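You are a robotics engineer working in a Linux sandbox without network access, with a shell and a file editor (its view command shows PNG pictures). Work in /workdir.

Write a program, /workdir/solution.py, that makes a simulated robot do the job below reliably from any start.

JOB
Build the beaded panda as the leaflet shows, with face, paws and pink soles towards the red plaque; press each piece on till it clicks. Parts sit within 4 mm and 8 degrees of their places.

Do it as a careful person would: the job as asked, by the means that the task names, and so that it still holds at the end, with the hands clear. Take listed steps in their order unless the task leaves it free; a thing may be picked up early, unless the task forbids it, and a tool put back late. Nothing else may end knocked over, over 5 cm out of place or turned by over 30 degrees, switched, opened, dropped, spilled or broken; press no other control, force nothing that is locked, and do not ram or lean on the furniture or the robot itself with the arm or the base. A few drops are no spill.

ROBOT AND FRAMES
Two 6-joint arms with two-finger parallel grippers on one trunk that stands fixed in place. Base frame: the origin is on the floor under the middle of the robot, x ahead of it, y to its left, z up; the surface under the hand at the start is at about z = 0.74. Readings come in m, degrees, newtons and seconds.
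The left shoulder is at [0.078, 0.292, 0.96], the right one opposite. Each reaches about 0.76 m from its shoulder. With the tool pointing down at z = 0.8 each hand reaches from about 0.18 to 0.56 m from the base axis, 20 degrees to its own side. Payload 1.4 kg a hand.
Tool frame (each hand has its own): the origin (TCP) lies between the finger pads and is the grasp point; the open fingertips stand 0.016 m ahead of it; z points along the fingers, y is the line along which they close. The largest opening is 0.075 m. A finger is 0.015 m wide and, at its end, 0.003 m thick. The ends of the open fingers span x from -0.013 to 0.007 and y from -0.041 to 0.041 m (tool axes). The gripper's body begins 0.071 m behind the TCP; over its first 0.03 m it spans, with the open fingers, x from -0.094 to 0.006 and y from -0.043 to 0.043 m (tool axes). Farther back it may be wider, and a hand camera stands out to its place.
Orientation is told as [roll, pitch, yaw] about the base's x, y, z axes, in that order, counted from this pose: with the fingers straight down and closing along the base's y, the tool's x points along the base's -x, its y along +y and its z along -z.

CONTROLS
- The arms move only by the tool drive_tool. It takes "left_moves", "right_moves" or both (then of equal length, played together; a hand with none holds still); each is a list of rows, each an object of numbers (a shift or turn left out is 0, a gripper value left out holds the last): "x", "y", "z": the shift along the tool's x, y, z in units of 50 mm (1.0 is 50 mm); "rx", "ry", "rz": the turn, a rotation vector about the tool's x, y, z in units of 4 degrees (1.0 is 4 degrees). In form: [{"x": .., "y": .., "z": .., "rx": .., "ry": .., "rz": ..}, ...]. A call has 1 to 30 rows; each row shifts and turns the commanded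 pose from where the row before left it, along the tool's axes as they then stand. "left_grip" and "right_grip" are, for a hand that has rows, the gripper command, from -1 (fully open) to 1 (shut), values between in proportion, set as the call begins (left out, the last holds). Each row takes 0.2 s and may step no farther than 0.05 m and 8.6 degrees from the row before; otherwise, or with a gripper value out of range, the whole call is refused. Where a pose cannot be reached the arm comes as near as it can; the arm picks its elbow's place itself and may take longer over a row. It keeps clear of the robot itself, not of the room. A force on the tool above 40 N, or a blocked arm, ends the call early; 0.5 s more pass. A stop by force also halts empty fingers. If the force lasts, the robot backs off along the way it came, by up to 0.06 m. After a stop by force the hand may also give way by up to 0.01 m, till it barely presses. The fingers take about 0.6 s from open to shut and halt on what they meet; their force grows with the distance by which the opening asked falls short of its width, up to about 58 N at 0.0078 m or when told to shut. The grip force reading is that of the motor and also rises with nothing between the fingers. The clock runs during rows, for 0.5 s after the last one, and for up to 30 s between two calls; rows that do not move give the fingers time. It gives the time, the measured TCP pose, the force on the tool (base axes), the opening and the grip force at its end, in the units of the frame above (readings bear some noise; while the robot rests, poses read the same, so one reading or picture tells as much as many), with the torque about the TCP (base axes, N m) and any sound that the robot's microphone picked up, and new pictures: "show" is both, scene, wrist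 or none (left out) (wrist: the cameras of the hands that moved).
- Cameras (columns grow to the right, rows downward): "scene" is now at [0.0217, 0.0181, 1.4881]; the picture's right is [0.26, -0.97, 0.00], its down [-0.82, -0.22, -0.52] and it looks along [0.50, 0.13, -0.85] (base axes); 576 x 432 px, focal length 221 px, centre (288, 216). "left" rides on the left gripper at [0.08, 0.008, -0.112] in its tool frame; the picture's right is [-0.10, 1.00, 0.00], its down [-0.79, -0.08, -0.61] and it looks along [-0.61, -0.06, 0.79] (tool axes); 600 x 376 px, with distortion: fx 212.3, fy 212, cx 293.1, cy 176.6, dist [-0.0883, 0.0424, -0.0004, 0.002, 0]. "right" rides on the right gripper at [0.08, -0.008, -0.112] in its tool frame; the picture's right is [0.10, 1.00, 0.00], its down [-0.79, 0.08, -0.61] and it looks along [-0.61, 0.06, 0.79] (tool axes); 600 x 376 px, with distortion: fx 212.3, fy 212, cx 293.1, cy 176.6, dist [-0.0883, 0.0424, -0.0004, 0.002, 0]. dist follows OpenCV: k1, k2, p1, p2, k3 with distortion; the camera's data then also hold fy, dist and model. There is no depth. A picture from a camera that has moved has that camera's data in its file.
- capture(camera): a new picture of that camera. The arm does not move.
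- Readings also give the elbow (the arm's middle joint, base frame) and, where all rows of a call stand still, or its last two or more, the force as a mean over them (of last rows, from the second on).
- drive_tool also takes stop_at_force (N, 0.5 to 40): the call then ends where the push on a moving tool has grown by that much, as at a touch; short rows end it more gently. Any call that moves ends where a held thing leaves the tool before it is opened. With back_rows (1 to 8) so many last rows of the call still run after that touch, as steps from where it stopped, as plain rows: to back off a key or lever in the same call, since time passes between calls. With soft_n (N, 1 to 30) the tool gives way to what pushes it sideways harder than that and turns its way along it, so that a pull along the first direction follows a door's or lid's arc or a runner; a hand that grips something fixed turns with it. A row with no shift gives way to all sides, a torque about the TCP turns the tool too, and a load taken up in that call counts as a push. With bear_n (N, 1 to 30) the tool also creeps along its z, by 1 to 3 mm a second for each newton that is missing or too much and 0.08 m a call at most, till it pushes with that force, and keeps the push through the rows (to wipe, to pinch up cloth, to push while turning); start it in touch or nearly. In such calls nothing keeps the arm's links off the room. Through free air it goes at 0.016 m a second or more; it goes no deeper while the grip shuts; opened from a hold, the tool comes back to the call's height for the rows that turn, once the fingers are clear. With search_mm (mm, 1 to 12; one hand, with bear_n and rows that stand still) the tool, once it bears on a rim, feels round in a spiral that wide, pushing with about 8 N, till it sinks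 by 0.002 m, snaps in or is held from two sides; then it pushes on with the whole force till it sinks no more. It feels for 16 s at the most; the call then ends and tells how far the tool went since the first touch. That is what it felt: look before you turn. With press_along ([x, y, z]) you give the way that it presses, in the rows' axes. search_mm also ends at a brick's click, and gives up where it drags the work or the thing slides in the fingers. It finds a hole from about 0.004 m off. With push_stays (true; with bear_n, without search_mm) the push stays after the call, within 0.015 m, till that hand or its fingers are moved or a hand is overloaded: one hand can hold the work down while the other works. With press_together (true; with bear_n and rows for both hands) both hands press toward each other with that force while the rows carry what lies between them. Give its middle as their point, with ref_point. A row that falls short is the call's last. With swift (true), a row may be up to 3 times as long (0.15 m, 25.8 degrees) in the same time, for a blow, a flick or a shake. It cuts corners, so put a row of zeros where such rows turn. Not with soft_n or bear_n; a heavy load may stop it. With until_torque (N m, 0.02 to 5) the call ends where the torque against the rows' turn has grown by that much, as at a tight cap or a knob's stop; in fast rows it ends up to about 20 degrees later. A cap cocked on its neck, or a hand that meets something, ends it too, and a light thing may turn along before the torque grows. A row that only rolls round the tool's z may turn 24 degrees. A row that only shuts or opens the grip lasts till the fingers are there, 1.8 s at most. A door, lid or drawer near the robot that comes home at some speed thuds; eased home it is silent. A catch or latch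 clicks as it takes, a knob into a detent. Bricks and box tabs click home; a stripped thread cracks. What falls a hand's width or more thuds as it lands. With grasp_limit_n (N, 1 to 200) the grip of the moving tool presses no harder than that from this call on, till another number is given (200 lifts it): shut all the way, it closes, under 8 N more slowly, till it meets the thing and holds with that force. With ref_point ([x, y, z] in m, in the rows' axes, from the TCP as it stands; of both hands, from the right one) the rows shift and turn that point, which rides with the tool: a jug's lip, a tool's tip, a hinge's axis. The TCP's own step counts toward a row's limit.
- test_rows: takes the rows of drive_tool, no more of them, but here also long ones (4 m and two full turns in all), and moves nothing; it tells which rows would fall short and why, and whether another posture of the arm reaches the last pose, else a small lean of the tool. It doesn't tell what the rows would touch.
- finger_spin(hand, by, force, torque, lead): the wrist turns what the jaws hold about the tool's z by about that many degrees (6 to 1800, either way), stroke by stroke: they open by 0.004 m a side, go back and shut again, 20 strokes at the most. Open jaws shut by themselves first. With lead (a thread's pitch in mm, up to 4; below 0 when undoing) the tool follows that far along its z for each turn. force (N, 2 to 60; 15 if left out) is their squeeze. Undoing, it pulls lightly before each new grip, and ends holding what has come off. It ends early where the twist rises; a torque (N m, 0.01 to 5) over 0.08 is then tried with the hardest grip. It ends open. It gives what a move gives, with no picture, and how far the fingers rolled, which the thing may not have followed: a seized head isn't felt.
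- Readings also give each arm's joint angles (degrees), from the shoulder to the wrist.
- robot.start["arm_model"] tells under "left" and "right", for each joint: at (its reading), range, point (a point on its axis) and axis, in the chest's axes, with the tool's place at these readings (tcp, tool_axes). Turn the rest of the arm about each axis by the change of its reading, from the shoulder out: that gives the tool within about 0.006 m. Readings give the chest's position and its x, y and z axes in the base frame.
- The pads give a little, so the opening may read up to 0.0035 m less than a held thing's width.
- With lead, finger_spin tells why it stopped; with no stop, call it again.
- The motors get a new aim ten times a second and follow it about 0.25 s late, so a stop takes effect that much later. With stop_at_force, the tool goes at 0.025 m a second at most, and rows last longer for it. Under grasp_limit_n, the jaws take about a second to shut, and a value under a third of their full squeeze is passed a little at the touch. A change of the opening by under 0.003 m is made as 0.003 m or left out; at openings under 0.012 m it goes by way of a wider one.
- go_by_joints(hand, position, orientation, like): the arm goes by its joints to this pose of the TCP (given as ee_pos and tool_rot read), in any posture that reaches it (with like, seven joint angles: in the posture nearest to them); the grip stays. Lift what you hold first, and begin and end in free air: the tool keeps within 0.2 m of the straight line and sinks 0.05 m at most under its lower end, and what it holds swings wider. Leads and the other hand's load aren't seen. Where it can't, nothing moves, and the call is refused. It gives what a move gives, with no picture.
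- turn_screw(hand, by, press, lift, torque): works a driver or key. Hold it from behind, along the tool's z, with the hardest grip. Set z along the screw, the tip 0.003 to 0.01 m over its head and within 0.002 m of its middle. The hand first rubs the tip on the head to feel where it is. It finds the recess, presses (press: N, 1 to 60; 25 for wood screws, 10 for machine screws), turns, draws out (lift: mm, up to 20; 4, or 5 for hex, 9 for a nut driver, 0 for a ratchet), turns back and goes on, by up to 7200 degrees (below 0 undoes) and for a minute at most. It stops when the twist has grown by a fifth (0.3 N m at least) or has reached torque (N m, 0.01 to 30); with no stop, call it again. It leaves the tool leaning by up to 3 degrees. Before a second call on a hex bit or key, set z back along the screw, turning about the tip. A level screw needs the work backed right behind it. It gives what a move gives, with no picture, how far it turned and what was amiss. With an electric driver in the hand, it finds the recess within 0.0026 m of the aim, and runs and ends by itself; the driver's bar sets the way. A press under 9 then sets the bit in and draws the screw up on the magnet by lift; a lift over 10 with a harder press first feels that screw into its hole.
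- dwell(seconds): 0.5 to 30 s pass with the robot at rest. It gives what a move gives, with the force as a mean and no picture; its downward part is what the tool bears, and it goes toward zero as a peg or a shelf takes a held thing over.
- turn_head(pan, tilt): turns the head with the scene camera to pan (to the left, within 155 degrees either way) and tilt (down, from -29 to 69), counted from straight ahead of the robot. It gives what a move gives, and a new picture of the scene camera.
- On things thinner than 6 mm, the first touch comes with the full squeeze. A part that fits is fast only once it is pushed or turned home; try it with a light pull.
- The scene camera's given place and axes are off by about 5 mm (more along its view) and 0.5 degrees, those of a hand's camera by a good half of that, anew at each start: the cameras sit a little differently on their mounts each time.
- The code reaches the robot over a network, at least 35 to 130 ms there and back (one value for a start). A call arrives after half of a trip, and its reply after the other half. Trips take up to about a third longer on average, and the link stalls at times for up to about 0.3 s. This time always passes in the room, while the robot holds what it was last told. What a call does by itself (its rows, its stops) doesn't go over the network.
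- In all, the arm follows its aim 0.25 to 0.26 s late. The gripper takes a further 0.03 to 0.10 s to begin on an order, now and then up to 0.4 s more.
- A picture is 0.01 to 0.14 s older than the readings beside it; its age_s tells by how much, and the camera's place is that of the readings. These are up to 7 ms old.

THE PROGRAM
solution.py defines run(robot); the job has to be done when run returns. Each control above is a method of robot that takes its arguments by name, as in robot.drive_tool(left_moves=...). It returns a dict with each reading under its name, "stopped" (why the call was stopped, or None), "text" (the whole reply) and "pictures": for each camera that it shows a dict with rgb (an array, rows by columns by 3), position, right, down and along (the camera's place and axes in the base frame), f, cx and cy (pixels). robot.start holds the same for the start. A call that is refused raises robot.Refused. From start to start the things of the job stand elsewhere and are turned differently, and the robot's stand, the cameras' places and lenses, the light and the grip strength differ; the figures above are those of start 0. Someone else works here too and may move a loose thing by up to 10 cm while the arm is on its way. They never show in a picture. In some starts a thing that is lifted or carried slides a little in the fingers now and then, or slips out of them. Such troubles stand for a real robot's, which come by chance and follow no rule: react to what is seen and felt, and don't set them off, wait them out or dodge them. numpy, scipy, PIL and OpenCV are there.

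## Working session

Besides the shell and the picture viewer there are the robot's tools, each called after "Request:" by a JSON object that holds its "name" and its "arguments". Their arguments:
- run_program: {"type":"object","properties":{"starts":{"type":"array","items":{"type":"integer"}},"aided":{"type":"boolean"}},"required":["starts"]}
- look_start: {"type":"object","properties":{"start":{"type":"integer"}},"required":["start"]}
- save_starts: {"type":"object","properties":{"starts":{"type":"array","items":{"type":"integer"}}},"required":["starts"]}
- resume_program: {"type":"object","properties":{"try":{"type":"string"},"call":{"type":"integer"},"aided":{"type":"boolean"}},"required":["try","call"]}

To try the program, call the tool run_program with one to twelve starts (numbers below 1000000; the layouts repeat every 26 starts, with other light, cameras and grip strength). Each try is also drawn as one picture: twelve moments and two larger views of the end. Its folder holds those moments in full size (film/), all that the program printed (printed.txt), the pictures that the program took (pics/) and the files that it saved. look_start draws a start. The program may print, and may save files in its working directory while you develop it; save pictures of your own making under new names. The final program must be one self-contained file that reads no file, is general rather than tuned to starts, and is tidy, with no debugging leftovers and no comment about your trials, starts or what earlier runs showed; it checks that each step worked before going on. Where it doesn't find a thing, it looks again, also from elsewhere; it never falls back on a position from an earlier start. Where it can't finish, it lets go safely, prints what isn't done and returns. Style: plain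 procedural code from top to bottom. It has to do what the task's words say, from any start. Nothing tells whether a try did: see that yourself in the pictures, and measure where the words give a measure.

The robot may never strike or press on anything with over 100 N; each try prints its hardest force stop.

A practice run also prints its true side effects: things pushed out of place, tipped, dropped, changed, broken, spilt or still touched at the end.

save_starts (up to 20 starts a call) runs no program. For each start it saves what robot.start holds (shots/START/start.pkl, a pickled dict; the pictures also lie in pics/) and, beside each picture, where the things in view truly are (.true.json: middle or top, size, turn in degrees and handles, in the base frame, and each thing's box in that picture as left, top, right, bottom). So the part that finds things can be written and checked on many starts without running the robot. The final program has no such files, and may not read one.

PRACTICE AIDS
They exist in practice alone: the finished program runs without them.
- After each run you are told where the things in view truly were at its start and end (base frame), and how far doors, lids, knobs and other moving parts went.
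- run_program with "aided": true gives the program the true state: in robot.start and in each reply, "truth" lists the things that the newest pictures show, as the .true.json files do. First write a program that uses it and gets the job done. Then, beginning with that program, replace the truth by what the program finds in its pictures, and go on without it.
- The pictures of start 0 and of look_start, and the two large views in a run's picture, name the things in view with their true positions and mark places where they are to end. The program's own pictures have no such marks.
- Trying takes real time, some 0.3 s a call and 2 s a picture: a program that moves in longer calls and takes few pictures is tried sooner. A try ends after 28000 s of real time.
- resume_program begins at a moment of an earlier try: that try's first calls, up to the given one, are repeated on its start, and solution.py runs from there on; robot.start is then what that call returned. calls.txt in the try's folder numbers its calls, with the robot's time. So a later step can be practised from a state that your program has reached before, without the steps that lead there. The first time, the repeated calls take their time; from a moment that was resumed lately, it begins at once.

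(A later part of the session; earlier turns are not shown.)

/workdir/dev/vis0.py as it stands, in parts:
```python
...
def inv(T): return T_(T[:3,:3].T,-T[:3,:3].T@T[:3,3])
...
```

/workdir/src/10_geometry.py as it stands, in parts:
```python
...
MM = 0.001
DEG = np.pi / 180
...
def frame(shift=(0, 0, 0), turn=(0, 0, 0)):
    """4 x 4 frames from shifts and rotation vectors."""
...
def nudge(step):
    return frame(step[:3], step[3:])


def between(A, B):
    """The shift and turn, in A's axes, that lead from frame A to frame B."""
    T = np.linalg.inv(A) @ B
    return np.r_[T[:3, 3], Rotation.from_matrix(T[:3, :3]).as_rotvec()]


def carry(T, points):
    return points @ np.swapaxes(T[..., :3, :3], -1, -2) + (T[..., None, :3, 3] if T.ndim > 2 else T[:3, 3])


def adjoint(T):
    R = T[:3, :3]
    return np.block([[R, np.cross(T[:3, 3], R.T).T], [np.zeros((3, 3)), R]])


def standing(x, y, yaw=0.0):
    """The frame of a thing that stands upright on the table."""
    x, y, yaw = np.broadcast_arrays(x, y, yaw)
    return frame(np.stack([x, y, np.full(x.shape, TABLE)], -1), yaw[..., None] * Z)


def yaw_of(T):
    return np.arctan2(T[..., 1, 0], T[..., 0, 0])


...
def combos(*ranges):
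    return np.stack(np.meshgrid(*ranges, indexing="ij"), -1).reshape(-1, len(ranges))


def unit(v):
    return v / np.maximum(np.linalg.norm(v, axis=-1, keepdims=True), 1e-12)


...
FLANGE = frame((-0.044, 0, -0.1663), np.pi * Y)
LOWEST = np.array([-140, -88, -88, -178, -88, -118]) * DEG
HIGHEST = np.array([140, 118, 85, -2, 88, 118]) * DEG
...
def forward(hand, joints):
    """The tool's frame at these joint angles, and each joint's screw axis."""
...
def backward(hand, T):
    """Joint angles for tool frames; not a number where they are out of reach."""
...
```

```bash
cd /workdir/src; sed -i 's/LOWEST = np.array(\[-140, -88, -88,/LOWEST = np.array([-140, -88, -66,/' 10_geometry.py
cat > 20_shapes.py <<'E'


# ---------------------------------------------------------------- shapes
# A shape is a list of convex pieces, each (corner points, colour). Sizes are written in mm.
# A part's frame lies in the mouth of its hole, z up, with its front towards -y.

def ball(centre, radii, colour, floor=0, ceiling=1000, turn=(0, 0, 0), count=260):
    k = np.arange(count) + 0.5
    z = 1 - 2 * k / count
    rim = np.sqrt(1 - z * z)
    points = carry(frame(centre, np.array(turn) * DEG), np.c_[rim * np.cos(2.4 * k), rim * np.sin(2.4 * k), z] * radii)
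    points[:, 2] = points[:, 2].clip(floor, ceiling)
    return points * MM, colour


def drum(x, y, radius, bottom, top, colour):
    angle, z = combos(np.arange(24) * 15 * DEG, [bottom, top]).T
    return np.c_[x + radius * np.cos(angle), y + radius * np.sin(angle), z] * MM, colour


def block(length, width, height, colour, edge=2):
    corners = combos([edge - length / 2, length / 2 - edge], [edge - width / 2, width / 2 - edge], [edge, height - edge])
    return np.vstack([ball(corner, edge, colour, count=60)[0] for corner in corners]), colour


def moved(T, shape):
    return [(carry(T, points), colour) for points, colour in shape]


PLINTH = [block(140, 120, 22, "wood"), drum(50, -13, 9.5, 22, 34, "brass")]
E
cat > 30_vision.py <<'E'


# ---------------------------------------------------------------- pictures

def camera_of(picture):
    axes = Rotation.from_matrix(np.array([picture["right"], picture["down"], picture["along"]]).T)
    return frame(picture["position"], axes.as_rotvec())


def pixels(picture, points):
    """Where points, given in the camera's axes, lie in the picture."""
    depth = np.maximum(points[..., 2], 1e-4)
    x, y = points[..., 0] / depth, points[..., 1] / depth
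    k1, k2, p1, p2, k3 = picture.get("dist", np.zeros(5))
    r = x * x + y * y
    scale = 1 + r * (k1 + r * (k2 + r * k3))
    return np.stack([picture["cx"] + picture["f"] * (x * scale + 2 * p1 * x * y + p2 * (r + 2 * x * x)),
                     picture["cy"] + picture.get("fy", picture["f"]) * (y * scale + p1 * (r + 2 * y * y) + 2 * p2 * x * y)], -1)


def in_frame(picture, uv, border):
    return np.all((uv > border) & (uv < np.array(picture["rgb"].shape[1::-1]) - 1 - border), -1)


def colours_at(picture, uv):
    uv = uv.clip(-1e4, 1e4).astype(np.float32)
    return cv2.remap(picture["rgb"], uv[..., 0], uv[..., 1], cv2.INTER_CUBIC, borderMode=cv2.BORDER_REPLICATE).astype(float)


def tints(rgb):
    """Red against green, green against blue, and brightness, as logarithms."""
    r, g, b = np.moveaxis(np.log(rgb + 8.0), -1, 0)
    return r - g, g - b, g


def table_tint(rgb):
    red, yellow, light = tints(rgb.reshape(-1, 3))
    table = (red > -0.05) & (red < 0.4) & (yellow > 0.4) & (yellow < 0.95) & (light > 4)
    if table.sum() < 50:
        return 0.19, 0.62, 5.0
    slant = np.percentile((red - 0.2 * yellow)[table], 25)
    table &= np.abs(red - 0.2 * yellow - slant) < 0.04
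    return np.median(red[table]), np.median(yellow[table]), np.median(light[table])


def against_table(picture, rgb):
    """Tints relative to the table: its hue at any saturation has no red, and a neutral grey no yellow."""
    red, yellow, light = tints(rgb)
    table_red, table_yellow, table_light = picture["table"]
    return red - table_red - 0.2 * (yellow - table_yellow), 1 + (yellow - table_yellow) / 0.56, light - table_light


def ramp(value, low, high):
    return np.clip((value - low) / (high - low), 0, 1)


def likeness(picture, rgb, colour):
    """From 0 to 1: how much these pixels look like that material."""
    red, yellow, light = against_table(picture, rgb)
    if colour == "black":
        return ramp(light + 0.8 * yellow.clip(0, 1), -0.35, -0.85) * ramp(red, -0.25, -0.15)
    if colour == "white":
        return ramp(yellow, 0.6, 0.3) * ramp(light, -1.1, -0.7) * ramp(red, 0.16, 0.08)
    if colour == "green":
        return ramp(red, -0.08, -0.3) * ramp(yellow, 0.3, 0.6)
    if colour == "pink":
        return ramp(red, 0.12, 0.3) * ramp(yellow, 0.4, 0.2)
    if colour == "wood":
        return ramp(red, 0.015, 0.085) * ramp(yellow, 0.1, 0.3) * ramp(light, -1.6, -1.2)
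    if colour == "brass":
        return ramp(yellow, 0.95, 1.45) * ramp(red, -0.2, -0.1)
    return ramp(np.abs(red), 0.075, 0.035) * ramp(yellow, 0.4, 0.6) * ramp(light, -1.3, -0.9)


def silhouette(points):
    """The rim points of a convex piece given in the camera's axes, in order, and the rim's outward normals."""
    ahead = np.flatnonzero(points[:, 2] > 8 * MM)
    if len(ahead) < 3:
        return None
    flat = points[ahead, :2] / points[ahead, 2:]
    order = cv2.convexHull(flat.astype(np.float32), returnPoints=False)[:, 0]
    side = np.roll(flat[order], -1, 0) - flat[order]
    return points[ahead[order]], flat[order], unit(np.c_[side[:, 1], -side[:, 0]]), np.linalg.norm(side, axis=1)


def gap_to(shape, points):
    """How far, as an angle, the lines of sight to these points pass from a shape; all in the camera's axes."""
    flat = points[:, :2] / np.maximum(points[:, 2:], 1e-4)
    gap = np.full(len(points), np.inf)
    for piece, _ in shape:
        rim = silhouette(piece)
        if rim:
            gap = np.minimum(gap, (flat @ rim[2].T - np.sum(rim[1] * rim[2], 1)).max(1))
    return gap


def outline(picture, shape, others):
    """Points along the free outline of a shape in the camera's axes, with their outward ways and colours."""
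    found = [(np.zeros((0, 3)), np.zeros((0, 3)), np.zeros(0, str))]
    for index, (piece, colour) in enumerate(shape):
        rim = silhouette(piece)
        if not rim:
            continue
        corners, _, normals, lengths = rim
        ends = np.cumsum(lengths)
        along = np.arange(0.5 * 3, ends[-1] * picture["f"], 3 if colour != "wood" else 6)[:600] / picture["f"]
        k = np.searchsorted(ends, along)
        share = ((ends[k] - along) / lengths[k])[:, None]
        points = corners[k] * share + np.roll(corners, -1, 0)[k] * (1 - share)
        rest = shape[:index] + shape[index + 1:]
        free = gap_to([p for p in rest if p[1] != "wood"], points) * picture["f"] > (4 if colour == "wood" else 0.3)
        free &= gap_to([p for p in others if p[1] != "wood" or colour == "wood"], points) * picture["f"] > 4
        free &= in_frame(picture, pixels(picture, points), 6) & (np.hypot(*points.T[:2]) < 1.5 * points[:, 2])
        found.append((points[free], np.c_[normals[k], np.zeros(len(k))][free], np.full(free.sum(), colour)))
    return [np.concatenate(column) for column in zip(*found)]


def find_edges(picture, points, outward, colours, reach):
    """Searches across an outline for the edges of its materials. Gives the pixels, the normals and which are clear."""
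    uv = pixels(picture, points)
    tangent = unit(pixels(picture, points + np.cross(outward, Z) * 1e-5) - uv)
    normal = tangent[:, ::-1] * [1, -1]
    normal *= np.sign(np.sum((pixels(picture, points + outward * 1e-5) - uv) * normal, 1))[:, None]
    steps = np.arange(-2 * round(reach) - 10, 2 * round(reach) + 11) / 2
    rgb = np.mean([colours_at(picture, (uv + k * tangent)[:, None] + normal[:, None] * steps[:, None]) for k in (-1.2, 0, 1.2)], 0)
    like = np.zeros(rgb.shape[:2])
    for colour in set(colours):
        like[colours == colour] = likeness(picture, rgb[colours == colour], colour)
    drop = ndimage.correlate1d(like, np.r_[np.ones(8), 0, -np.ones(8)] / 8, axis=1)
    row = np.arange(len(uv))[:, None]
    at = 10 + np.argmax((drop - 0.15 * np.abs(steps) / (reach + 2))[:, 10:-10], 1)[:, None]
    contrast = rgb[row, at + np.arange(3, 7)].mean(1) - rgb[row, at - np.arange(3, 7)].mean(1)
    slope = ndimage.gaussian_filter1d(np.einsum("nsc,nc->ns", rgb, contrast), 1.6, axis=1, order=1)
    peak = at - 3 + np.argmax(slope[row, at + np.arange(-3, 4)], 1)[:, None]
    before, top, after = slope[row, peak + np.arange(-1, 2)].T
    offset = steps[peak[:, 0]] + 0.5 * np.clip(0.5 * (before - after) / np.minimum(before - 2 * top + after, -1e-9), -1, 1)
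    return uv + normal * offset[:, None], normal, drop[row, at][:, 0] > 0.4


def fit_view(picture, shape, guess, spread, others=()):
    """Fits a shape's frame in the camera's axes to its outline, from a guess with this covariance.

    Gives the frame, what the picture tells about a further step from it (rows @ step = values),
    the number of outline points in view and the share of them that lie on an edge.
    """
    T, trust, reach = guess, np.linalg.inv(spread), None
    view = {"frame": guess, "rows": np.zeros((6, 6)), "values": np.zeros(6), "points": 0, "match": 0.0}
    for last in [False] * 5 + [True]:
        points, outward, colours = outline(picture, moved(T, shape), others)
        if len(points) < 8:
            return view
        local = carry(np.linalg.inv(T), points)
        uv = pixels(picture, points)
        motion = np.stack([pixels(picture, carry(T @ nudge(step), local)) - uv for step in np.eye(6) * 1e-6], -1) * 1e6
        if reach is None:
            reach = np.clip(2.5 * np.sqrt(np.einsum("nai,ij,naj->n", motion, spread, motion).mean()), 3, 40)
        edges, normal, clear = find_edges(picture, points, outward, colours, reach)
        rows = np.c_[np.einsum("na,nai->ni", normal, motion), np.ones(len(uv))]
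        misses = np.sum((edges - uv) * normal, 1)
        # Edges in the shadow along the table are the least exact; neighbouring points err alike.
        base = clear * np.where((colours == "wood") & (local[:, 2] < 4 * MM), 0.04, 1) * np.where(colours == "wood", 0.5, 0.35)
        prior = np.zeros((7, 7))
        prior[:6, :6], prior[6, 6] = trust, 1 / 0.4 ** 2
        step = np.zeros(7)
        for width in (reach / 2, reach / 4, reach / 5, reach / 5):
            weight = base / (1 + ((misses - rows @ step) / max(width, 1.0)) ** 2) ** 2
            known, pull = rows.T @ (rows * weight[:, None]), rows.T @ (misses * weight)
            step = np.linalg.solve(known + prior, pull - prior @ np.r_[between(guess, T), 0])
        if not last:
            T, reach = T @ nudge(step[:6]), max(reach / 2, 3)
    bloat = known[:6, 6] / (known[6, 6] + prior[6, 6])
    strength, ways = np.linalg.eigh(known[:6, :6] - np.outer(bloat, known[6, :6]))
    root = np.sqrt(np.maximum(strength, 1e-6))
    return {"frame": T, "rows": root[:, None] * ways.T, "values": ways.T @ (pull[:6] - bloat * pull[6]) / root,
            "points": len(points), "match": np.mean(clear & (np.abs(misses - rows @ step) < 2))}
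E
cat > /workdir/dev/draw.py <<'E'
def draw_fit(picture,shape,T,others=(),reach=3,scale=3,pad=25,full=False):
    pts,out,col=outline(picture,moved(T,shape),others)
    im=picture['rgb'][...,::-1]
    im=cv2.resize((255*(im/255.)**0.75).astype(np.uint8),None,fx=scale,fy=scale,interpolation=cv2.INTER_CUBIC)
    allp=pixels(picture,carry(T,np.vstack([p for p,c in shape])))
    if len(pts):
        e,n,ok=find_edges(picture,pts,out,col,reach)
        for a,b,o in zip(pixels(picture,pts),e,ok):
            cv2.circle(im,tuple(np.round((a+.5)*scale-.5).astype(int)),1,(255,255,0),-1)
            cv2.circle(im,tuple(np.round((b+.5)*scale-.5).astype(int)),1,(0,255,0) if o else (0,0,255),-1)
    if full: return im[::-1,::-1]
    c=(allp.min(0)+allp.max(0))/2; h=(allp.max(0)-allp.min(0)).max()/2+pad
    return cv2.getRectSubPix(im,(int(2*h*scale),)*2,tuple(map(float,(c*scale).clip(0,[im.shape[1],im.shape[0]]))))[::-1,::-1]
def sheet(ims,out='/tmp/m.png',cols=4,size=400,labels=None):
    ims=[cv2.resize(np.ascontiguousarray(i),(size,int(size*i.shape[0]/i.shape[1])),interpolation=cv2.INTER_AREA) for i in ims]
    if labels:
        for i,l in zip(ims,labels): cv2.putText(i,str(l),(3,14),0,0.45,(0,0,0),3); cv2.putText(i,str(l),(3,14),0,0.45,(255,255,255),1)
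    while len(ims)%cols: ims.append(ims[0]*0)
    cv2.imwrite(out,np.vstack([np.hstack(ims[i:i+cols]) for i in range(0,len(ims),cols)]))
E
cd /workdir; cat > dev/load.py <<'E'
import glob,pickle,json,sys,time
for _f in sorted(glob.glob('/workdir/src/[0-8]*.py')): exec(compile(open(_f).read(),_f,'exec'))
exec(open('/workdir/dev/draw.py').read())
np.set_printoptions(precision=2,suppress=True,linewidth=170)
E
cat > /tmp/a.py <<'E'
exec(open('dev/load.py').read())
ims=[]
for s,c in ((22,'left'),(22,'scene'),(24,'right'),(4,'right')):
    r=pickle.load(open(f'shots/{s}/start.pkl','rb')); P=r['pictures'][c]; P['table']=table_tint(P['rgb']); print(P['table'])
    rgb=cv2.GaussianBlur(P['rgb'].astype(np.float32),(0,0),0.6)
    out=np.zeros(rgb.shape)
    for col,v in dict(black=(0,0,255),white=(255,255,255),green=(0,255,0),pink=(255,0,255),wood=(255,100,0),brass=(0,255,255),table=(100,100,0)).items():
        out+=likeness(P,rgb,col)[...,None]*v
    ims+=[P['rgb'][:376,:576,::-1],out.clip(0,255).astype(np.uint8)[:376,:576,::-1]]
sheet(ims,cols=2,size=800)
E
python3 /tmp/a.py
```

```text
(np.float64(0.1864537940788651), np.float64(0.6435502394205725), np.float64(5.117993812416755))
(np.float64(0.15224410155667645), np.float64(0.6616839111041601), np.float64(5.41610040220442))
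(np.float64(0.19997649203267542), np.float64(0.5773153650348242), np.float64(4.812184355372417))
(np.float64(0.21227387907730666), np.float64(0.6551197849707062), np.float64(4.897839799950911))
```

View /tmp/m.png

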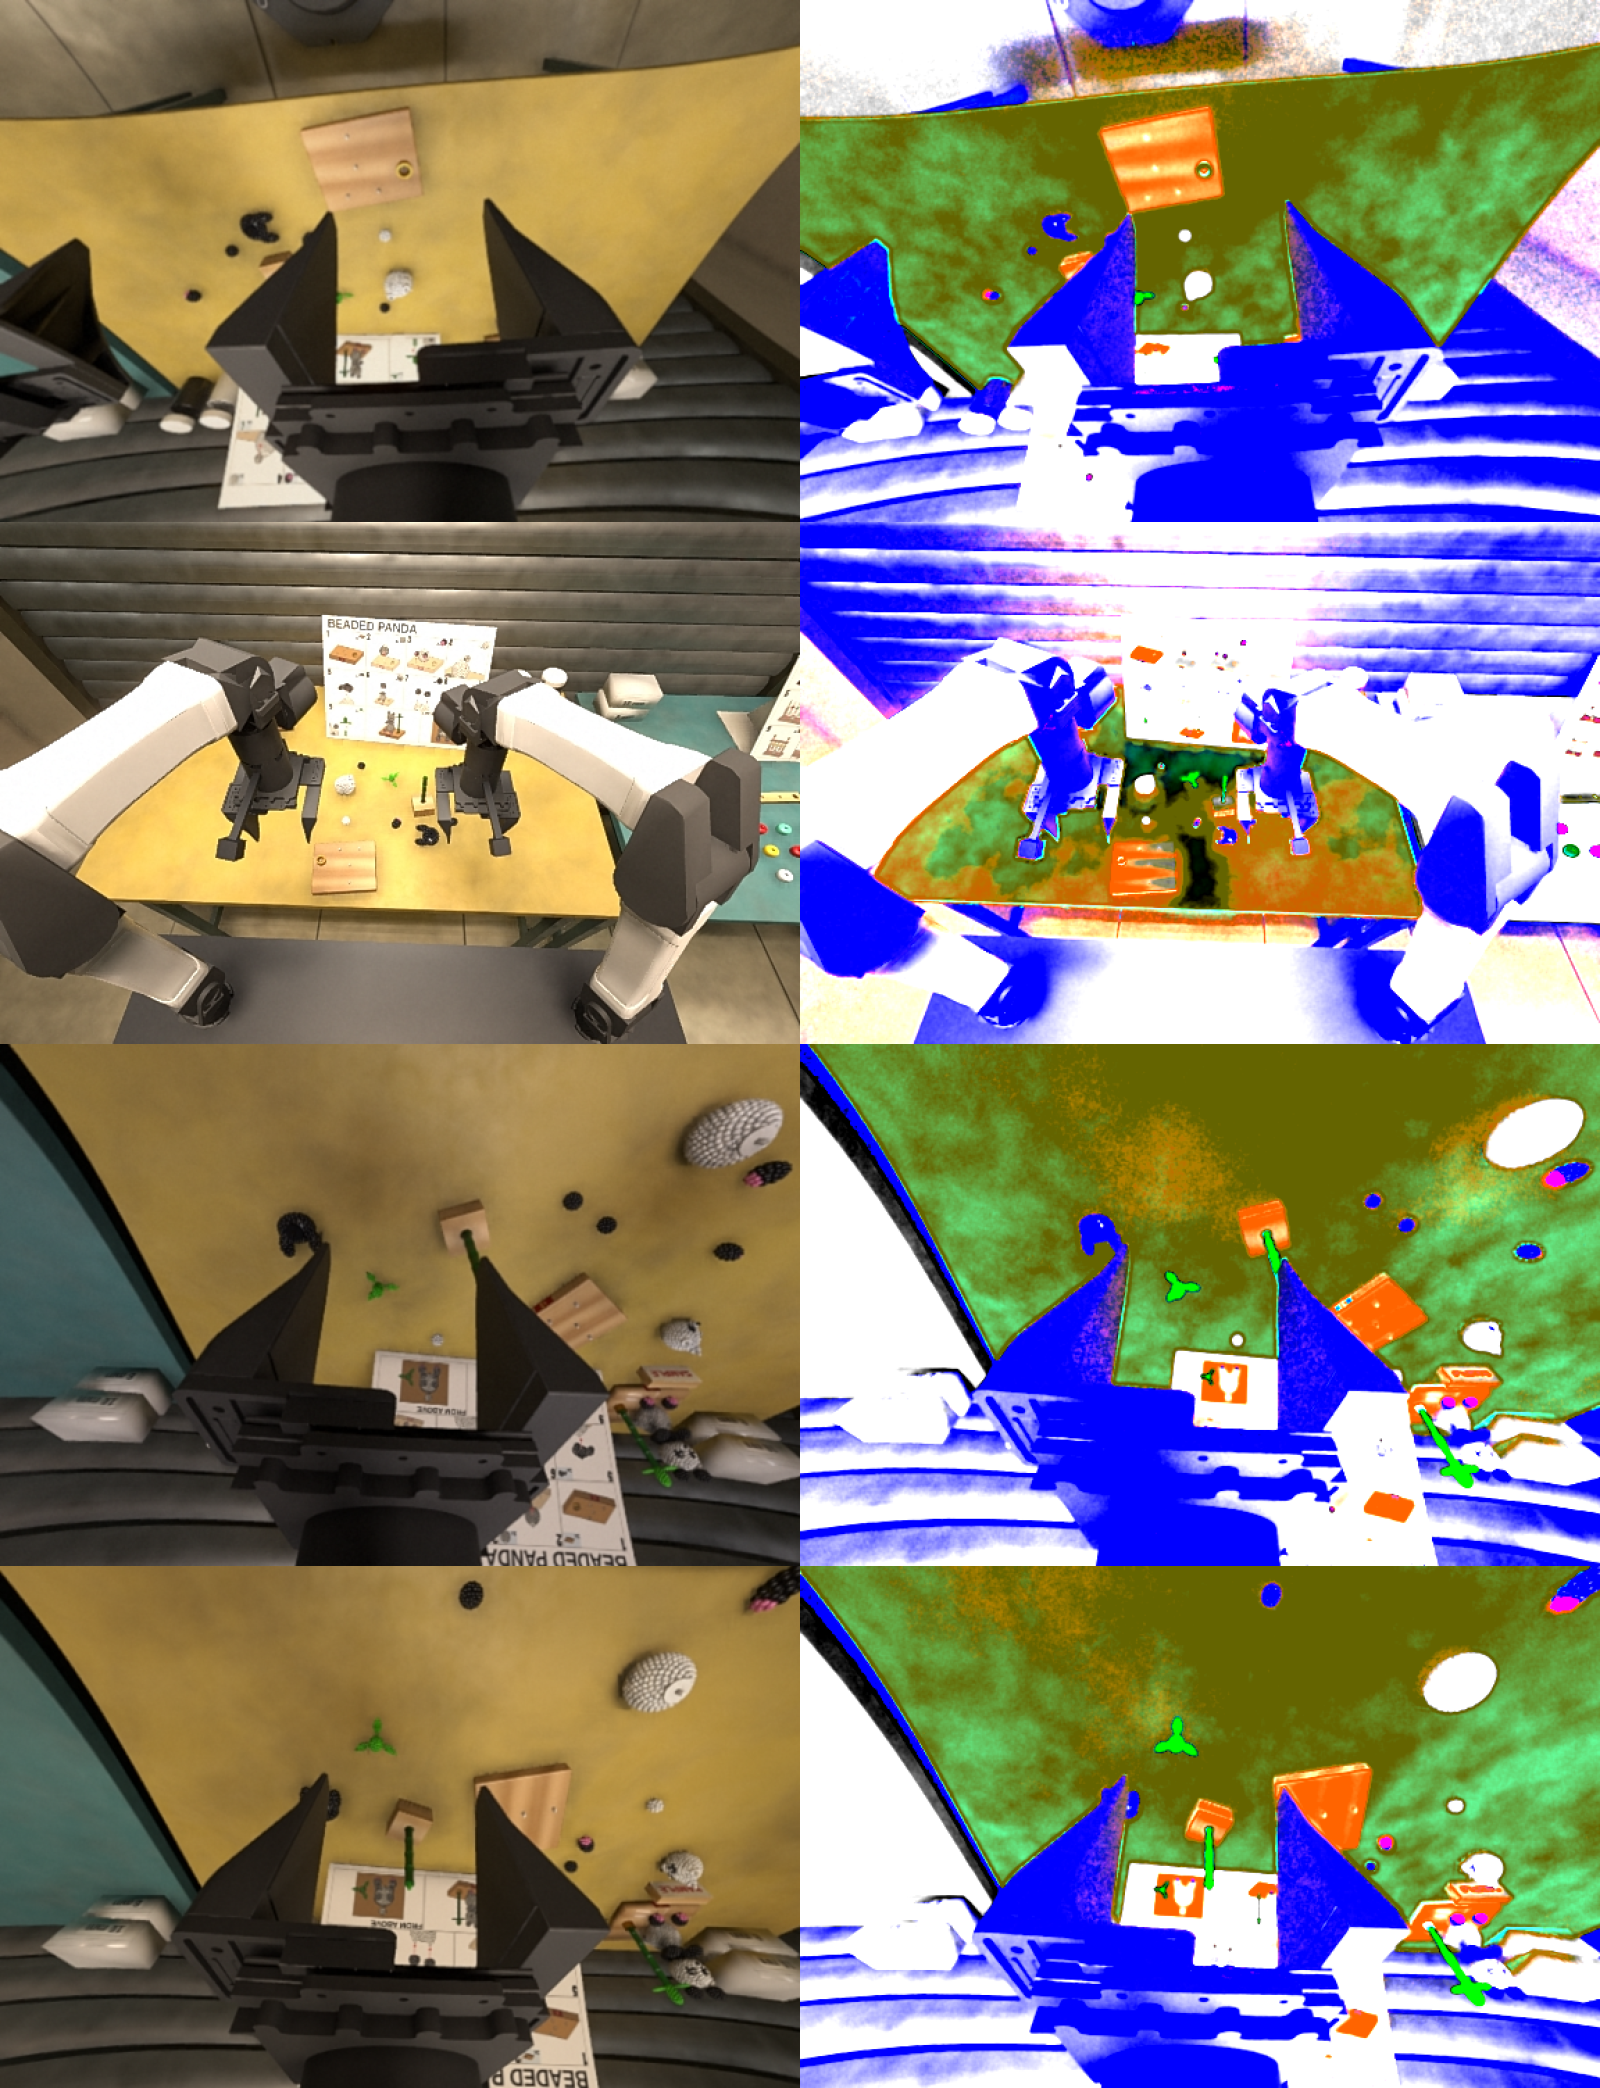

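```bash
cd /workdir/src; cat >> 20_shapes.py <<'E'


def finger(side, opening, sections):
    """A finger as convex pieces between cross-sections (z, back, front, thickness), in the tool's frame."""
    rings = [np.array([(x, side * (opening / MM / 2 + y), z) for x in (back, front) for y in (0, thick)]) * MM
             for z, back, front, thick in sections]
    return [(np.vstack(pair), "black") for pair in zip(rings, rings[1:])]


FINGER_LOOK = [(16, -4, 6, 2), (-11, -29, 6, 6), (-50, -56, 6, 22), (-66, -66, 6, 22)]


def fingers(opening):
    return finger(1, opening, FINGER_LOOK) + finger(-1, opening, FINGER_LOOK)


PALM = [(combos([-90, 9], [-62, 62], [-58, -170]) * MM, "black")]
E
cd /workdir; cat > /tmp/a.py <<'E'
exec(open('dev/load.py').read())
from scipy.optimize import least_squares
R0=np.diag([-1.,1,-1])
def tool_of(r,h): return frame(r[h+'_ee_pos'],(Rotation.from_euler('xyz',r[h+'_tool_rot'],degrees=True)*Rotation.from_rotvec(np.pi*Y)).as_rotvec())
D=[]
MOUNT={'left':frame([0.0799,0.00793,-0.11173],[-0.49677,-0.54735,1.6016]),'right':frame([0.08013,-0.00796,-0.11097],[-0.53382,-0.48362,1.4156])}
for s in range(26):
    r=pickle.load(open(f'shots/{s}/start.pkl','rb'))
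    for h in HANDS:
        P=r['pictures'][h]; P['table']=table_tint(P['rgb']); D.append(dict(P=P,h=h,M=np.linalg.inv(MOUNT[h]),w=r[h+'_grip_width'],s=s))
sp=np.diag(np.r_[[3*MM]*3,[0.3*DEG]*3]**2)
Cv=lambda d:adjoint(np.linalg.inv(d['M']))@sp@adjoint(np.linalg.inv(d['M'])).T
x0=np.array(FINGER_LOOK,float)
def shape_of(x,w): return finger(1,w,x)+finger(-1,w,x)
x=x0.copy()
for it in range(6):
    obs=[]
    for d in D:
        v=fit_view(d['P'],shape_of(x,0.075),d['M'],Cv(d),moved(d['M'],PALM)); d['v']=v
        pts,out,col=outline(d['P'],moved(v['frame'],shape_of(x,0.075)),moved(d['M'],PALM))
        e,n,ok=find_edges(d['P'],pts,out,col,4)
        K=np.array([[d['P']['f'],0,d['P']['cx']],[0,d['P']['fy'],d['P']['cy']],[0,0,1]])
        xy=cv2.undistortPoints(e[ok][:,None],K,np.array(d['P']['dist']))[:,0]
        obs.append((v['frame'],np.c_[xy,np.ones(len(xy))]))
    m=np.array([between(np.linalg.inv(d['M']),np.linalg.inv(d['v']['frame'])) for d in D])
    mt=np.array([between(d['M'],d['v']['frame']) for d in D])
    print(it,'match',np.mean([d['v']['match'] for d in D]),'mount mean',m.mean(0)*1e3,'sd',m.std(0)*1e3)
    off=nudge(-mt.mean(0))
    def res(p):
        sh=shape_of(p.reshape(4,4),0.075)
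        return np.r_[np.concatenate([gap_to(moved(T@off,sh),q)*212 for T,q in obs]),(p-x0.ravel())/3]
    sol=least_squares(res,x.ravel(),loss='cauchy',f_scale=0.7,diff_step=None,x_scale=1,max_nfev=8,jac='2-point'); x=sol.x.reshape(4,4); print(x.round(1).tolist(),np.median(np.abs(sol.fun)))
print([round(d['v']['match'],2) for d in D])
sheet([draw_fit(d['P'],shape_of(x,0.075),d['v']['frame'],moved(d['M'],PALM),pad=0)[250:750] for d in D[:4]],cols=2,size=900)
E
time python3 /tmp/a.py
```

```text
0 match 0.8569122283996771 mount mean [-0.24  1.22  2.24  1.15  0.2   0.61] sd [1.63 1.5  2.55 0.74 1.17 1.83]
[[14.2, -5.1, 7.2, 2.3], [-12.7, -25.5, 7.6, 6.9], [-53.8, -49.9, 9.9, 21.1], [-84.0, -66.0, 8.0, 22.0]] 0.30707019895195387
1 match 0.7068428518103863 mount mean [-0.25  0.08 -0.01  0.3   0.32  0.59] sd [1.64 1.51 2.55 1.2  1.4  1.76]
[[14.3, -5.1, 7.1, 2.4], [-13.2, -25.8, 7.7, 6.9], [-54.8, -50.0, 10.7, 20.6], [-86.4, -66.0, 16.1, 15.8]] 0.31228368246398897
2 match 0.7305187744448584 mount mean [-0.25  0.12 -0.07  0.27  0.33  0.59] sd [1.62 1.47 2.52 1.2  1.41 1.82]
[[14.3, -5.0, 7.1, 2.4], [-13.1, -25.8, 7.8, 6.8], [-55.4, -50.3, 11.3, 20.2], [-87.1, -66.0, 18.7, 13.8]] 0.306569389860625
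3 match 0.733533690630684 mount mean [-0.32  0.12  0.12  0.43  0.47  0.67] sd [1.65 1.47 2.79 1.4  1.62 2.01]
[[14.1, -5.0, 7.2, 2.4], [-13.9, -26.1, 8.2, 6.6], [-56.0, -50.2, 11.7, 19.9], [-88.5, -66.0, 23.1, 10.5]] 0.3836120955850519
4 match 0.741168486202738 mount mean [-0.31  0.18 -0.12  0.49  0.43  0.62] sd [1.68 1.44 2.58 1.3  1.64 2.09]
[[14.1, -5.0, 7.2, 2.4], [-14.3, -26.3, 8.5, 6.5], [-56.3, -50.4, 11.9, 19.8], [-89.0, -66.0, 25.3, 8.9]] 0.38338384207436293
5 match 0.7457298101704042 mount mean [-0.29  0.18 -0.19  0.24  0.28  0.61] sd [1.66 1.42 2.59 1.36 1.7  2.18]
[[14.1, -5.0, 7.2, 2.4], [-14.3, -26.2, 8.5, 6.5], [-56.6, -50.7, 12.3, 19.5], [-89.0, -66.0, 25.9, 8.4]] 0.3923433115141304
[np.float64(0.79), np.float64(0.8), np.float64(0.64), np.float64(0.73), np.float64(0.77), np.float64(0.72), np.float64(0.7), np.float64(0.8), np.float64(0.62), np.float64(0.73), np.float64(0.56), np.float64(0.68), np.float64(0.84), np.float64(0.78), np.float64(0.49), np.float64(0.76), np.float64(0.85), np.float64(0.79), np.float64(0.74), np.float64(0.8), np.float64(0.81), np.float64(0.77), np.float64(0.63), np.float64(0.89), np.float64(0.81), np.float64(0.75), np.float64(0.83), np.float64(0.65), np.float64(0.75), np.float64(0.7), np.float64(0.65), np.float64(0.81), np.float64(0.6), np.float64(0.83), np.float64(0.73), np.float64(0.81), np.float64(0.83), np.float64(0.72), np.float64(0.76), np.float64(0.74), np.float64(0.78), np.float64(0.65), np.float64(0.74), np.float64(0.78), np.float64(0.73), np.float64(0.83), np.float64(0.78), np.float64(0.82), np.float64(0.84), np.float64(0.75), np.float64(0.65), np.float64(0.75)]Traceback (most recent call last):
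  File "/tmp/a.py", line 34, in <module>
    sheet([draw_fit(d['P'],shape_of(x,0.075),d['v']['frame'],moved(d['M'],PALM),pad=0)[250:750] for d in D[:4]],cols=2,size=900)
    ~~~~~^^^^^^^^^^^^^^^^^^^^^^^^^^^^^^^^^^^^^^^^^^^^^^^^^^^^^^^^^^^^^^^^^^^^^^^^^^^^^^^^^^^^^^^^^^^^^^^^^^^^^^^^^^^^^^^^^^^^^^^
  File "<string>", line 19, in sheet
    return _nx.concatenate(arrs, 1, dtype=dtype, casting=casting)
           ~~~~~~~~~~~~~~~^^^^^^^^^^^^^^^^^^^^^^^^^^^^^^^^^^^^^^^
ValueError: all the input array dimensions except for the concatenation axis must match exactly, but along dimension 0, the array at index 0 has size 442 and the array at index 1 has size 443

real	0m24.276s
user	0m27.586s
sys	0m0.332s
```

View /tmp/m.png

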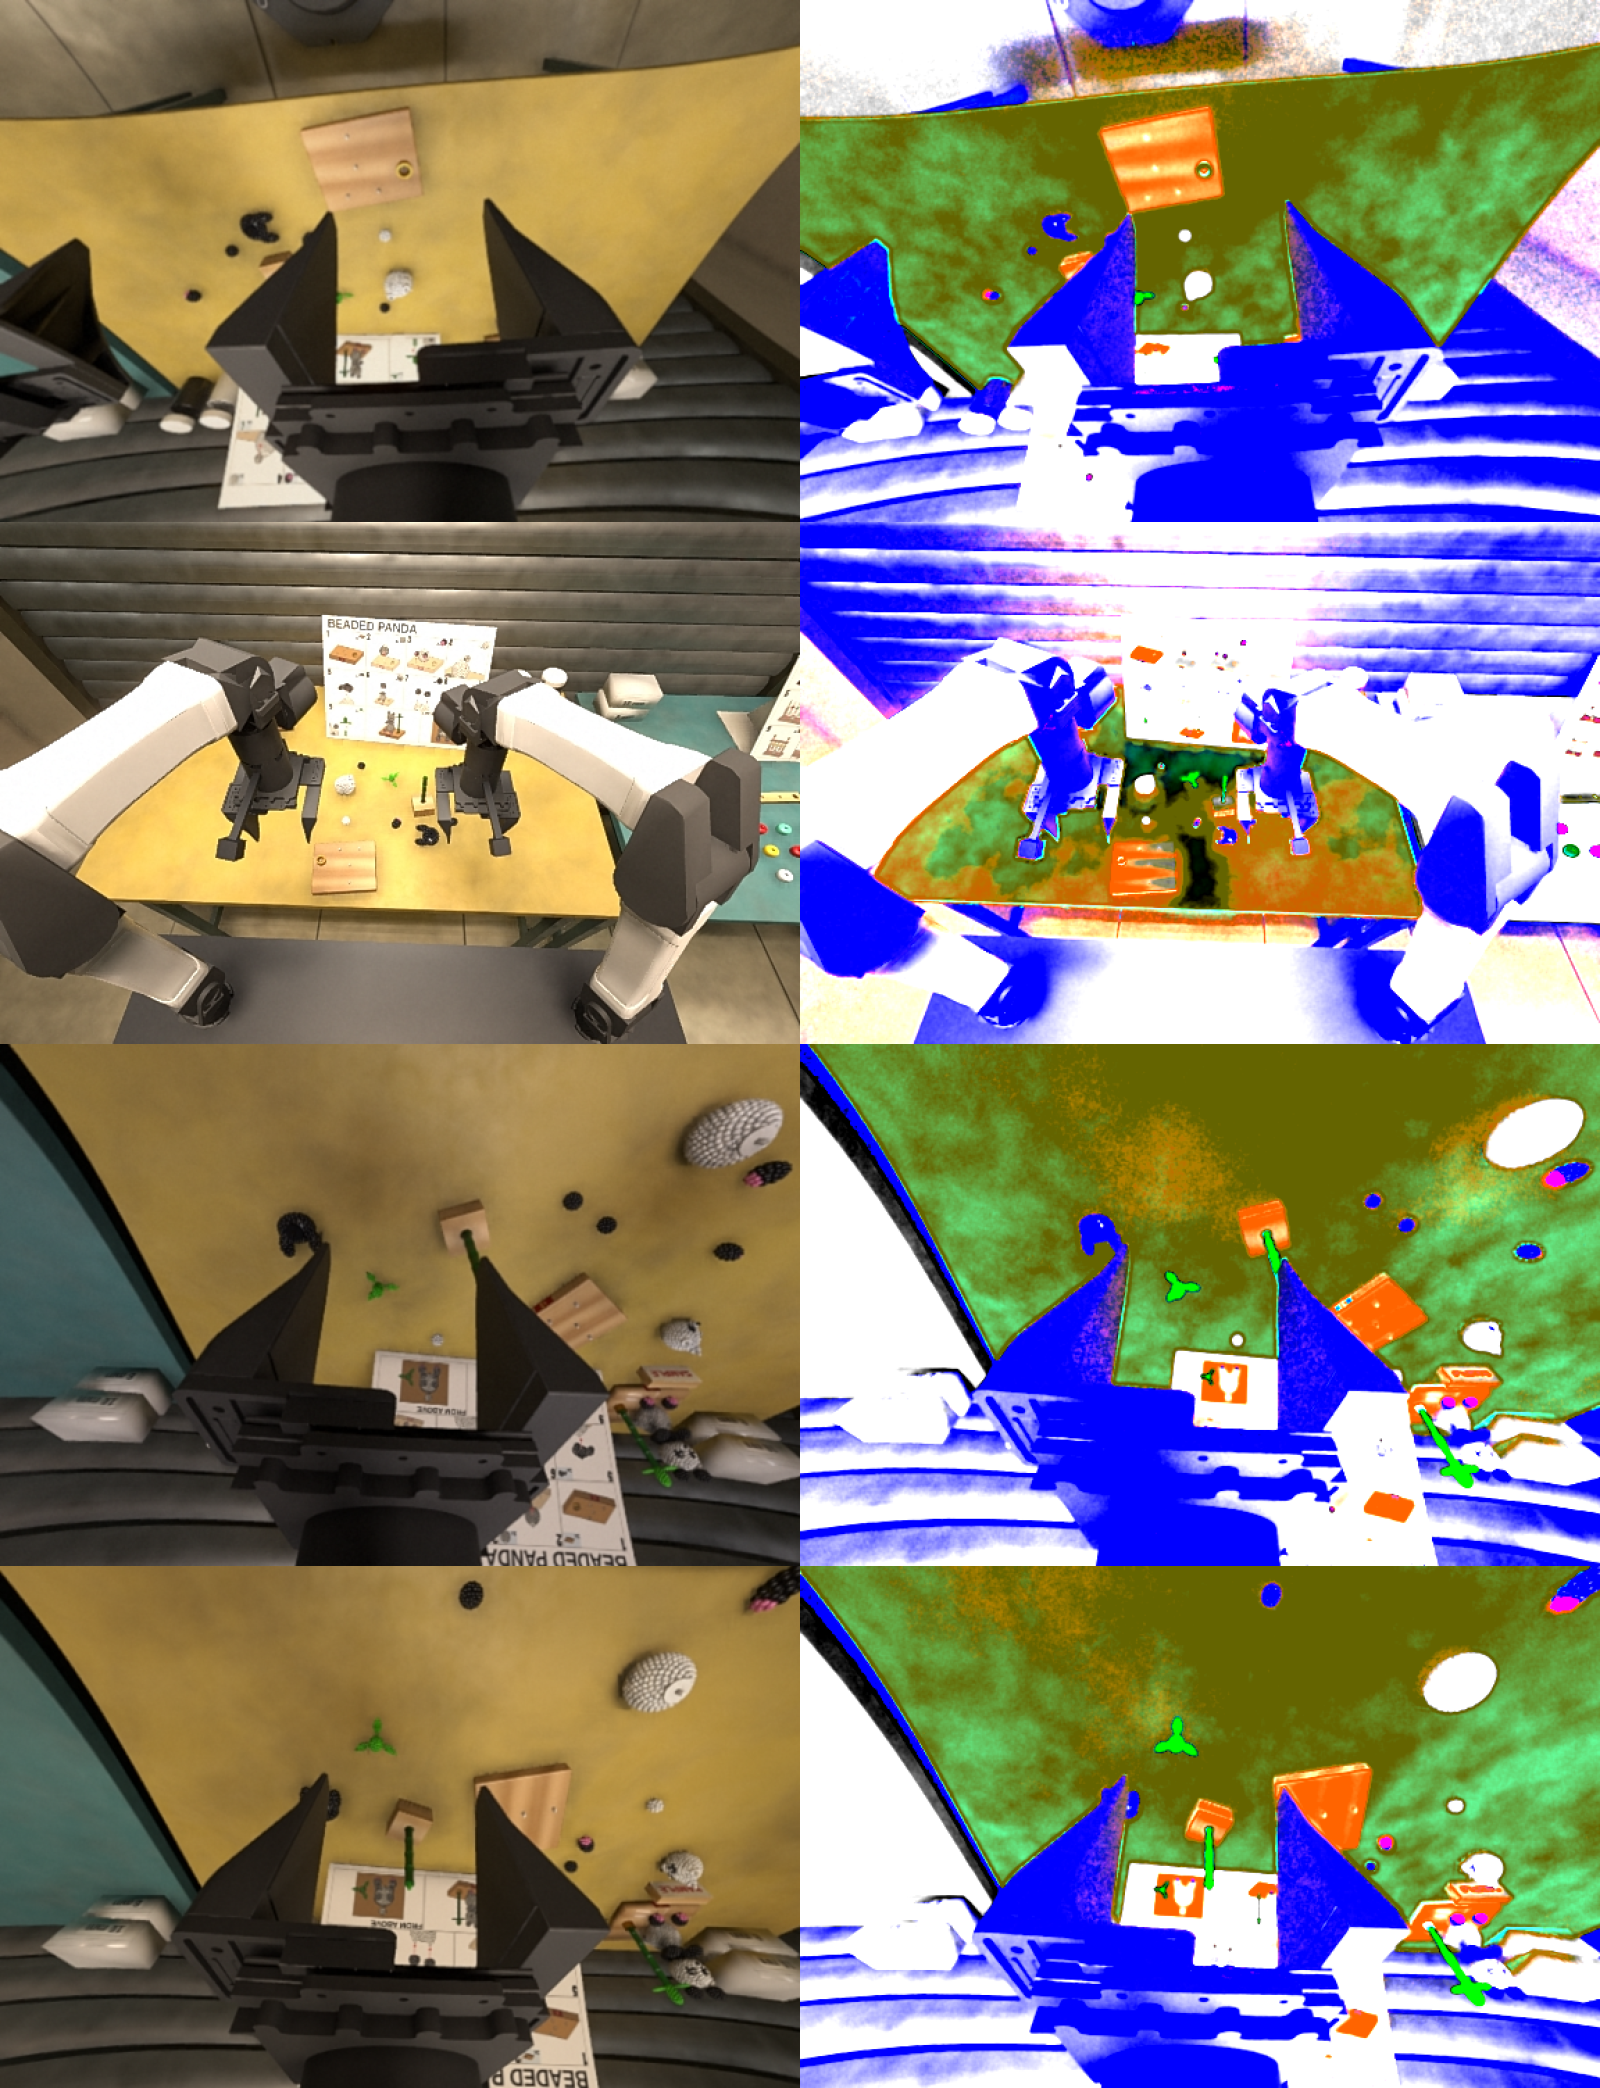

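```bash
cd /workdir/src; python3 - <<'E'
s=open('20_shapes.py').read()
i=s.index('FINGER_LOOK =')
s=s[:i]+'''FINGER_LOOK = [(14.2, -5.1, 7.2, 2.3), (-12.7, -25.5, 7.6, 6.9), (-45, -44.7, 9.4, 18.1)]
FINGER_ROOT = [(-41, -44, 10, 19), (-70, -70, 10, 24)]
PALM = [(combos([-90, 11], [-50, 50], [-56, -170]) * MM, "black")]


def fingers(opening, sections=FINGER_LOOK):
    return finger(1, opening, sections) + finger(-1, opening, sections)


def gripper(opening):
    return fingers(opening) + fingers(opening, FINGER_ROOT) + PALM
'''
open('20_shapes.py','w').write(s)
E
cat > 40_estimate.py <<'E'


# ---------------------------------------------------------------- calibration and tracking
# An arm's errors are 15 numbers: six joint offsets, a shift of its base, and the shift and turn of its camera.
# A track joins the views that one hand took of one thing, and estimates the thing's frame and these errors.

ARMS = {}
PLAY = np.array([0.1, 0.05, 0.05, 0.1, 0.1, 0.1]) * DEG


def spread_of(shift, rise, lean, yaw):
    return np.diag(np.square([shift * MM, shift * MM, rise * MM, lean * DEG, lean * DEG, yaw * DEG]))


def first_errors(hand):
    """What is known of an arm's errors beforehand: its base is set so that the tool is about right over the table."""
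    T, screws = forward(hand, backward(hand, frame((0.35, 0.7 * SHOULDER[hand][1], 0.85), np.pi * Y)))
    mix = np.eye(15)
    mix[6:9, :6] = -(adjoint(frame(-T[:3, 3])) @ screws)[:3]
    size = np.r_[np.array([0.7, 0.7, 0.7, 4, 1, 1]) * DEG, np.array([8, 8, 5, 2, 2, 2.5]) * MM, [0.3 * DEG] * 3]
    return {"errors": np.zeros(15), "spread": mix @ np.diag(size ** 2) @ mix.T}


def true_tool(hand, joints):
    errors = ARMS[hand]["errors"]
    return frame(errors[6:9]) @ forward(hand, joints + errors[:6])[0]


def joints_for(hand, T):
    """The joint readings at which the tool truly has these frames."""
    errors = ARMS[hand]["errors"]
    return backward(hand, frame(-errors[6:9]) @ T) - errors[:6]


def mount(hand):
    return ARMS[hand]["mount"] @ nudge(ARMS[hand]["errors"][9:])


def new_track(hand, shape, pose, spread):
    arm = ARMS[hand]
    prior = np.zeros((21, 21))
    prior[:15, :15], prior[15:, 15:] = arm["spread"], spread
    return {"hand": hand, "shape": shape, "views": [], "first": (arm["errors"], pose, np.linalg.inv(prior)),
            "errors": arm["errors"], "pose": pose, "spread": prior}


def expect(track, joints):
    """The tracked thing's frame in the camera's axes, how it changes with the unknowns, and its scatter."""
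    errors = track["errors"]
    T, screws = forward(track["hand"], joints + errors[:6])
    base = frame(errors[6:9])
    camera = base @ T @ ARMS[track["hand"]]["mount"] @ nudge(errors[9:])
    moves = np.c_[adjoint(base) @ screws, np.eye(6)[:, :3], adjoint(camera)]
    change = np.c_[-adjoint(np.linalg.inv(track["pose"])) @ moves, np.eye(6)]
    scatter = (change[:, :6] * PLAY ** 2) @ change[:, :6].T + spread_of(0.15, 0.15, 0.03, 0.03)
    return np.linalg.inv(camera) @ track["pose"], change, scatter


def solve(track):
    """Fits the thing's frame and the arm's errors to all views; a view that disagrees with the rest counts less."""
    first_errors_, first_pose, trust = track["first"]
    for turn in range(5):
        known = trust.copy()
        pull = -trust @ np.r_[track["errors"] - first_errors_, between(first_pose, track["pose"])]
        for view in track["views"]:
            T, change, scatter = expect(track, view["joints"])
            whiten = np.linalg.inv(np.linalg.cholesky(np.eye(6) + view["rows"] @ scatter @ view["rows"].T))
            rows = whiten @ view["rows"] @ change
            misses = whiten @ (view["values"] - view["rows"] @ between(view["frame"], T))
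            view["strain"] = misses @ misses
            weight = 1 / (1 + view["strain"] / 25) if turn > 1 else 1
            known += weight * rows.T @ rows
            pull += weight * rows.T @ misses
        step = np.linalg.solve(known, pull)
        track["errors"], track["pose"] = track["errors"] + step[:15], track["pose"] @ nudge(step[15:])
    track["spread"] = np.linalg.inv(known)


def observe(track, picture, others=()):
    """Fits the tracked thing in a picture; others are shapes in the tool's frame that may hide it."""
    T, change, scatter = expect(track, picture["joints"])
    to_camera = np.linalg.inv(ARMS[track["hand"]]["mount"] @ nudge(track["errors"][9:]))
    hiding = moved(to_camera, gripper(picture["opening"]) + list(others))
    view = fit_view(picture, track["shape"], T, 2 * (change @ track["spread"] @ change.T + scatter), hiding)
    return dict(view, joints=picture["joints"], picture=picture, hiding=hiding)


def learn(track):
    ARMS[track["hand"]].update(errors=track["errors"], spread=track["spread"][:15, :15])


def learn_mount(hand, pictures):
    """Finds from the fingers in these pictures how the camera sits on the hand."""
    arm = ARMS[hand]
    nominal, turn = np.linalg.inv(arm["mount"]), adjoint(arm["mount"])
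    found = []
    for picture in pictures:
        roots = moved(nominal, fingers(picture["opening"], FINGER_ROOT) + PALM)
        view = fit_view(picture, fingers(picture["opening"]), nominal, turn @ arm["spread"][9:, 9:] @ turn.T, roots)
        if view["match"] > 0.6:
            found.append(between(arm["mount"], np.linalg.inv(view["frame"])))
    if found:
        at_tips = np.linalg.inv(turn)
        arm["errors"] = np.r_[arm["errors"][:9], np.median(found, 0)]
        arm["spread"][9:, 9:] = at_tips @ spread_of(0.4, 0.5, 0.3, 0.3) @ at_tips.T
    return bool(found)
E
cd /workdir; cat >> dev/load.py <<'E'
def tool_of(r,h): return frame(r[h+'_ee_pos'],(Rotation.from_euler('xyz',r[h+'_tool_rot'],degrees=True)*Rotation.from_rotvec(np.pi*Y)).as_rotvec())
MOUNT={'left':frame([0.0799,0.00793,-0.11173],[-0.49677,-0.54735,1.6016]),'right':frame([0.08013,-0.00796,-0.11097],[-0.53382,-0.48362,1.4156])}
E
cat > /tmp/a.py <<'E'
exec(open('dev/load.py').read())
L=pickle.load(open('runs/009_start3/log.pkl','rb'))
ims=[]
for src in ('cam','ee'):
  for h in HANDS:
    ARMS[h]=dict(first_errors(h),mount=MOUNT[h])
    pics=[]
    for t,c,r,l in L:
        if c==h and t=='pl':
            P=r['pictures'][h]; P['table']=table_tint(P['rgb']); P['opening']=0.075
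            P['joints']=backward(h,camera_of(P)@np.linalg.inv(MOUNT[h]) if src=='cam' else tool_of(l,h)); pics.append(P)
    t0=time.time()
    learn_mount(h,pics[:6]); print('mount',ARMS[h]['errors'][9:]*1e3)
    tr=new_track(h,PLINTH,standing(0.409,0.106,-74*DEG),spread_of(7,0.2,0.05,3))
    for P in pics:
        v=observe(tr,P); 
        if v['match']>0.5: tr['views'].append(v); solve(tr)
        if src=='cam': print('%.2f/%d'%(v['match'],v['points']),end=' ')
    tr['views']=[v for v in (observe(tr,P) for P in pics) if v['match']>0.5]; solve(tr)
    print('\n',src,h,time.time()-t0,'pose',tr['pose'][:3,3]*1e3,yaw_of(tr['pose'])/DEG,'err',tr['errors'][:6]/DEG,tr['errors'][6:]*1e3)
    print('sd',np.sqrt(np.diag(tr['spread']))[:6]/DEG); st=np.array([v['strain'] for v in tr['views']]); print('strain',st.round(0),np.median(st))
    if src=='cam': ims+=[draw_fit(v['picture'],PLINTH,v['frame'],v['hiding']) for v in tr['views'][::4]]
sheet(ims,cols=4,size=420)
E
time python3 /tmp/a.py
```

```text
mount [ 0.89 -0.07  2.62 -0.28  0.99 -1.13]
0.92/87 0.80/98 0.94/109 0.77/83 0.96/67 0.94/106 0.89/80 0.99/81 0.94/72 0.94/80 0.82/101 0.91/94 0.97/87 0.74/119 0.98/83 0.99/77 0.70/111 0.90/77 0.80/97 0.89/98 0.92/60 0.85/59 0.88/90 0.81/124 
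 cam left 1.6809957027435303 pose [408.28 103.64 740.  ] -74.93785495933348 err [ 0.08 -0.6   1.15  4.84  1.52 -1.87] [25.06 -9.85 -3.41  0.95  0.56  2.16 -0.44  1.24  2.06]
sd [0.68 0.29 0.35 0.36 0.12 0.38]
strain [3. 3. 2. 2. 1. 1. 4. 4. 3. 0. 2. 2. 1. 2. 1. 3. 1. 1. 2. 2. 1. 1. 2. 2.] 1.687440315556135
mount [ 2.85  0.63  2.51 -0.56  2.46 -1.31]
0.99/67 0.95/91 1.00/86 0.97/60 0.99/70 1.00/74 0.95/83 0.91/92 1.00/83 0.98/97 0.97/94 0.99/69 1.00/54 0.94/86 0.86/95 0.99/85 0.98/89 0.96/69 0.95/76 0.85/89 0.87/78 0.83/83 0.99/84 0.97/73 
 cam right 1.6630492210388184 pose [408.1  109.22 740.  ] -75.49044310486772 err [-0.    0.14  0.38 -2.11 -0.82 -0.99] [-5.57 -4.31  3.37  3.08  0.46  2.43 -0.91  1.93 -1.03]
sd [0.64 0.35 0.42 0.54 0.16 0.44]
strain [1. 3. 3. 2. 1. 1. 1. 1. 1. 2. 1. 1. 2. 1. 3. 0. 1. 2. 1. 1. 2. 2. 2. 1.] 1.154162283620148
mount [ 0.89 -0.07  2.62 -0.28  0.99 -1.13]

 ee left 1.6018283367156982 pose [408.62 104.14 740.  ] -74.77827698406239 err [ 0.06 -0.63  1.28  4.69  1.51 -1.73] [ 24.76 -10.31  -2.98   0.95   0.51   2.12  -0.25   1.25   1.73]
sd [0.68 0.29 0.35 0.36 0.12 0.38]
strain [3. 3. 2. 2. 1. 1. 4. 4. 2. 0. 3. 2. 1. 1. 1. 3. 1. 0. 2. 2. 1. 1. 1. 2.] 1.7698470647754325
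mount [ 2.85  0.63  2.51 -0.56  2.46 -1.31]

 ee right 1.3947064876556396 pose [408.2  109.16 740.  ] -75.55942432269487 err [ 0.01  0.17  0.44 -2.17 -0.89 -0.99] [-5.55 -4.03  3.55  3.14  0.54  2.4  -0.48  1.48 -1.37]
sd [0.64 0.35 0.42 0.54 0.16 0.44]
strain [1. 3. 3. 2. 1. 1. 1. 2. 1. 2. 1. 1. 3. 1. 3. 1. 1. 2. 1. 1. 2. 3. 2. 2.] 1.5039986610629335
real	0m7.763s
user	0m7.715s
sys	0m0.196s
```

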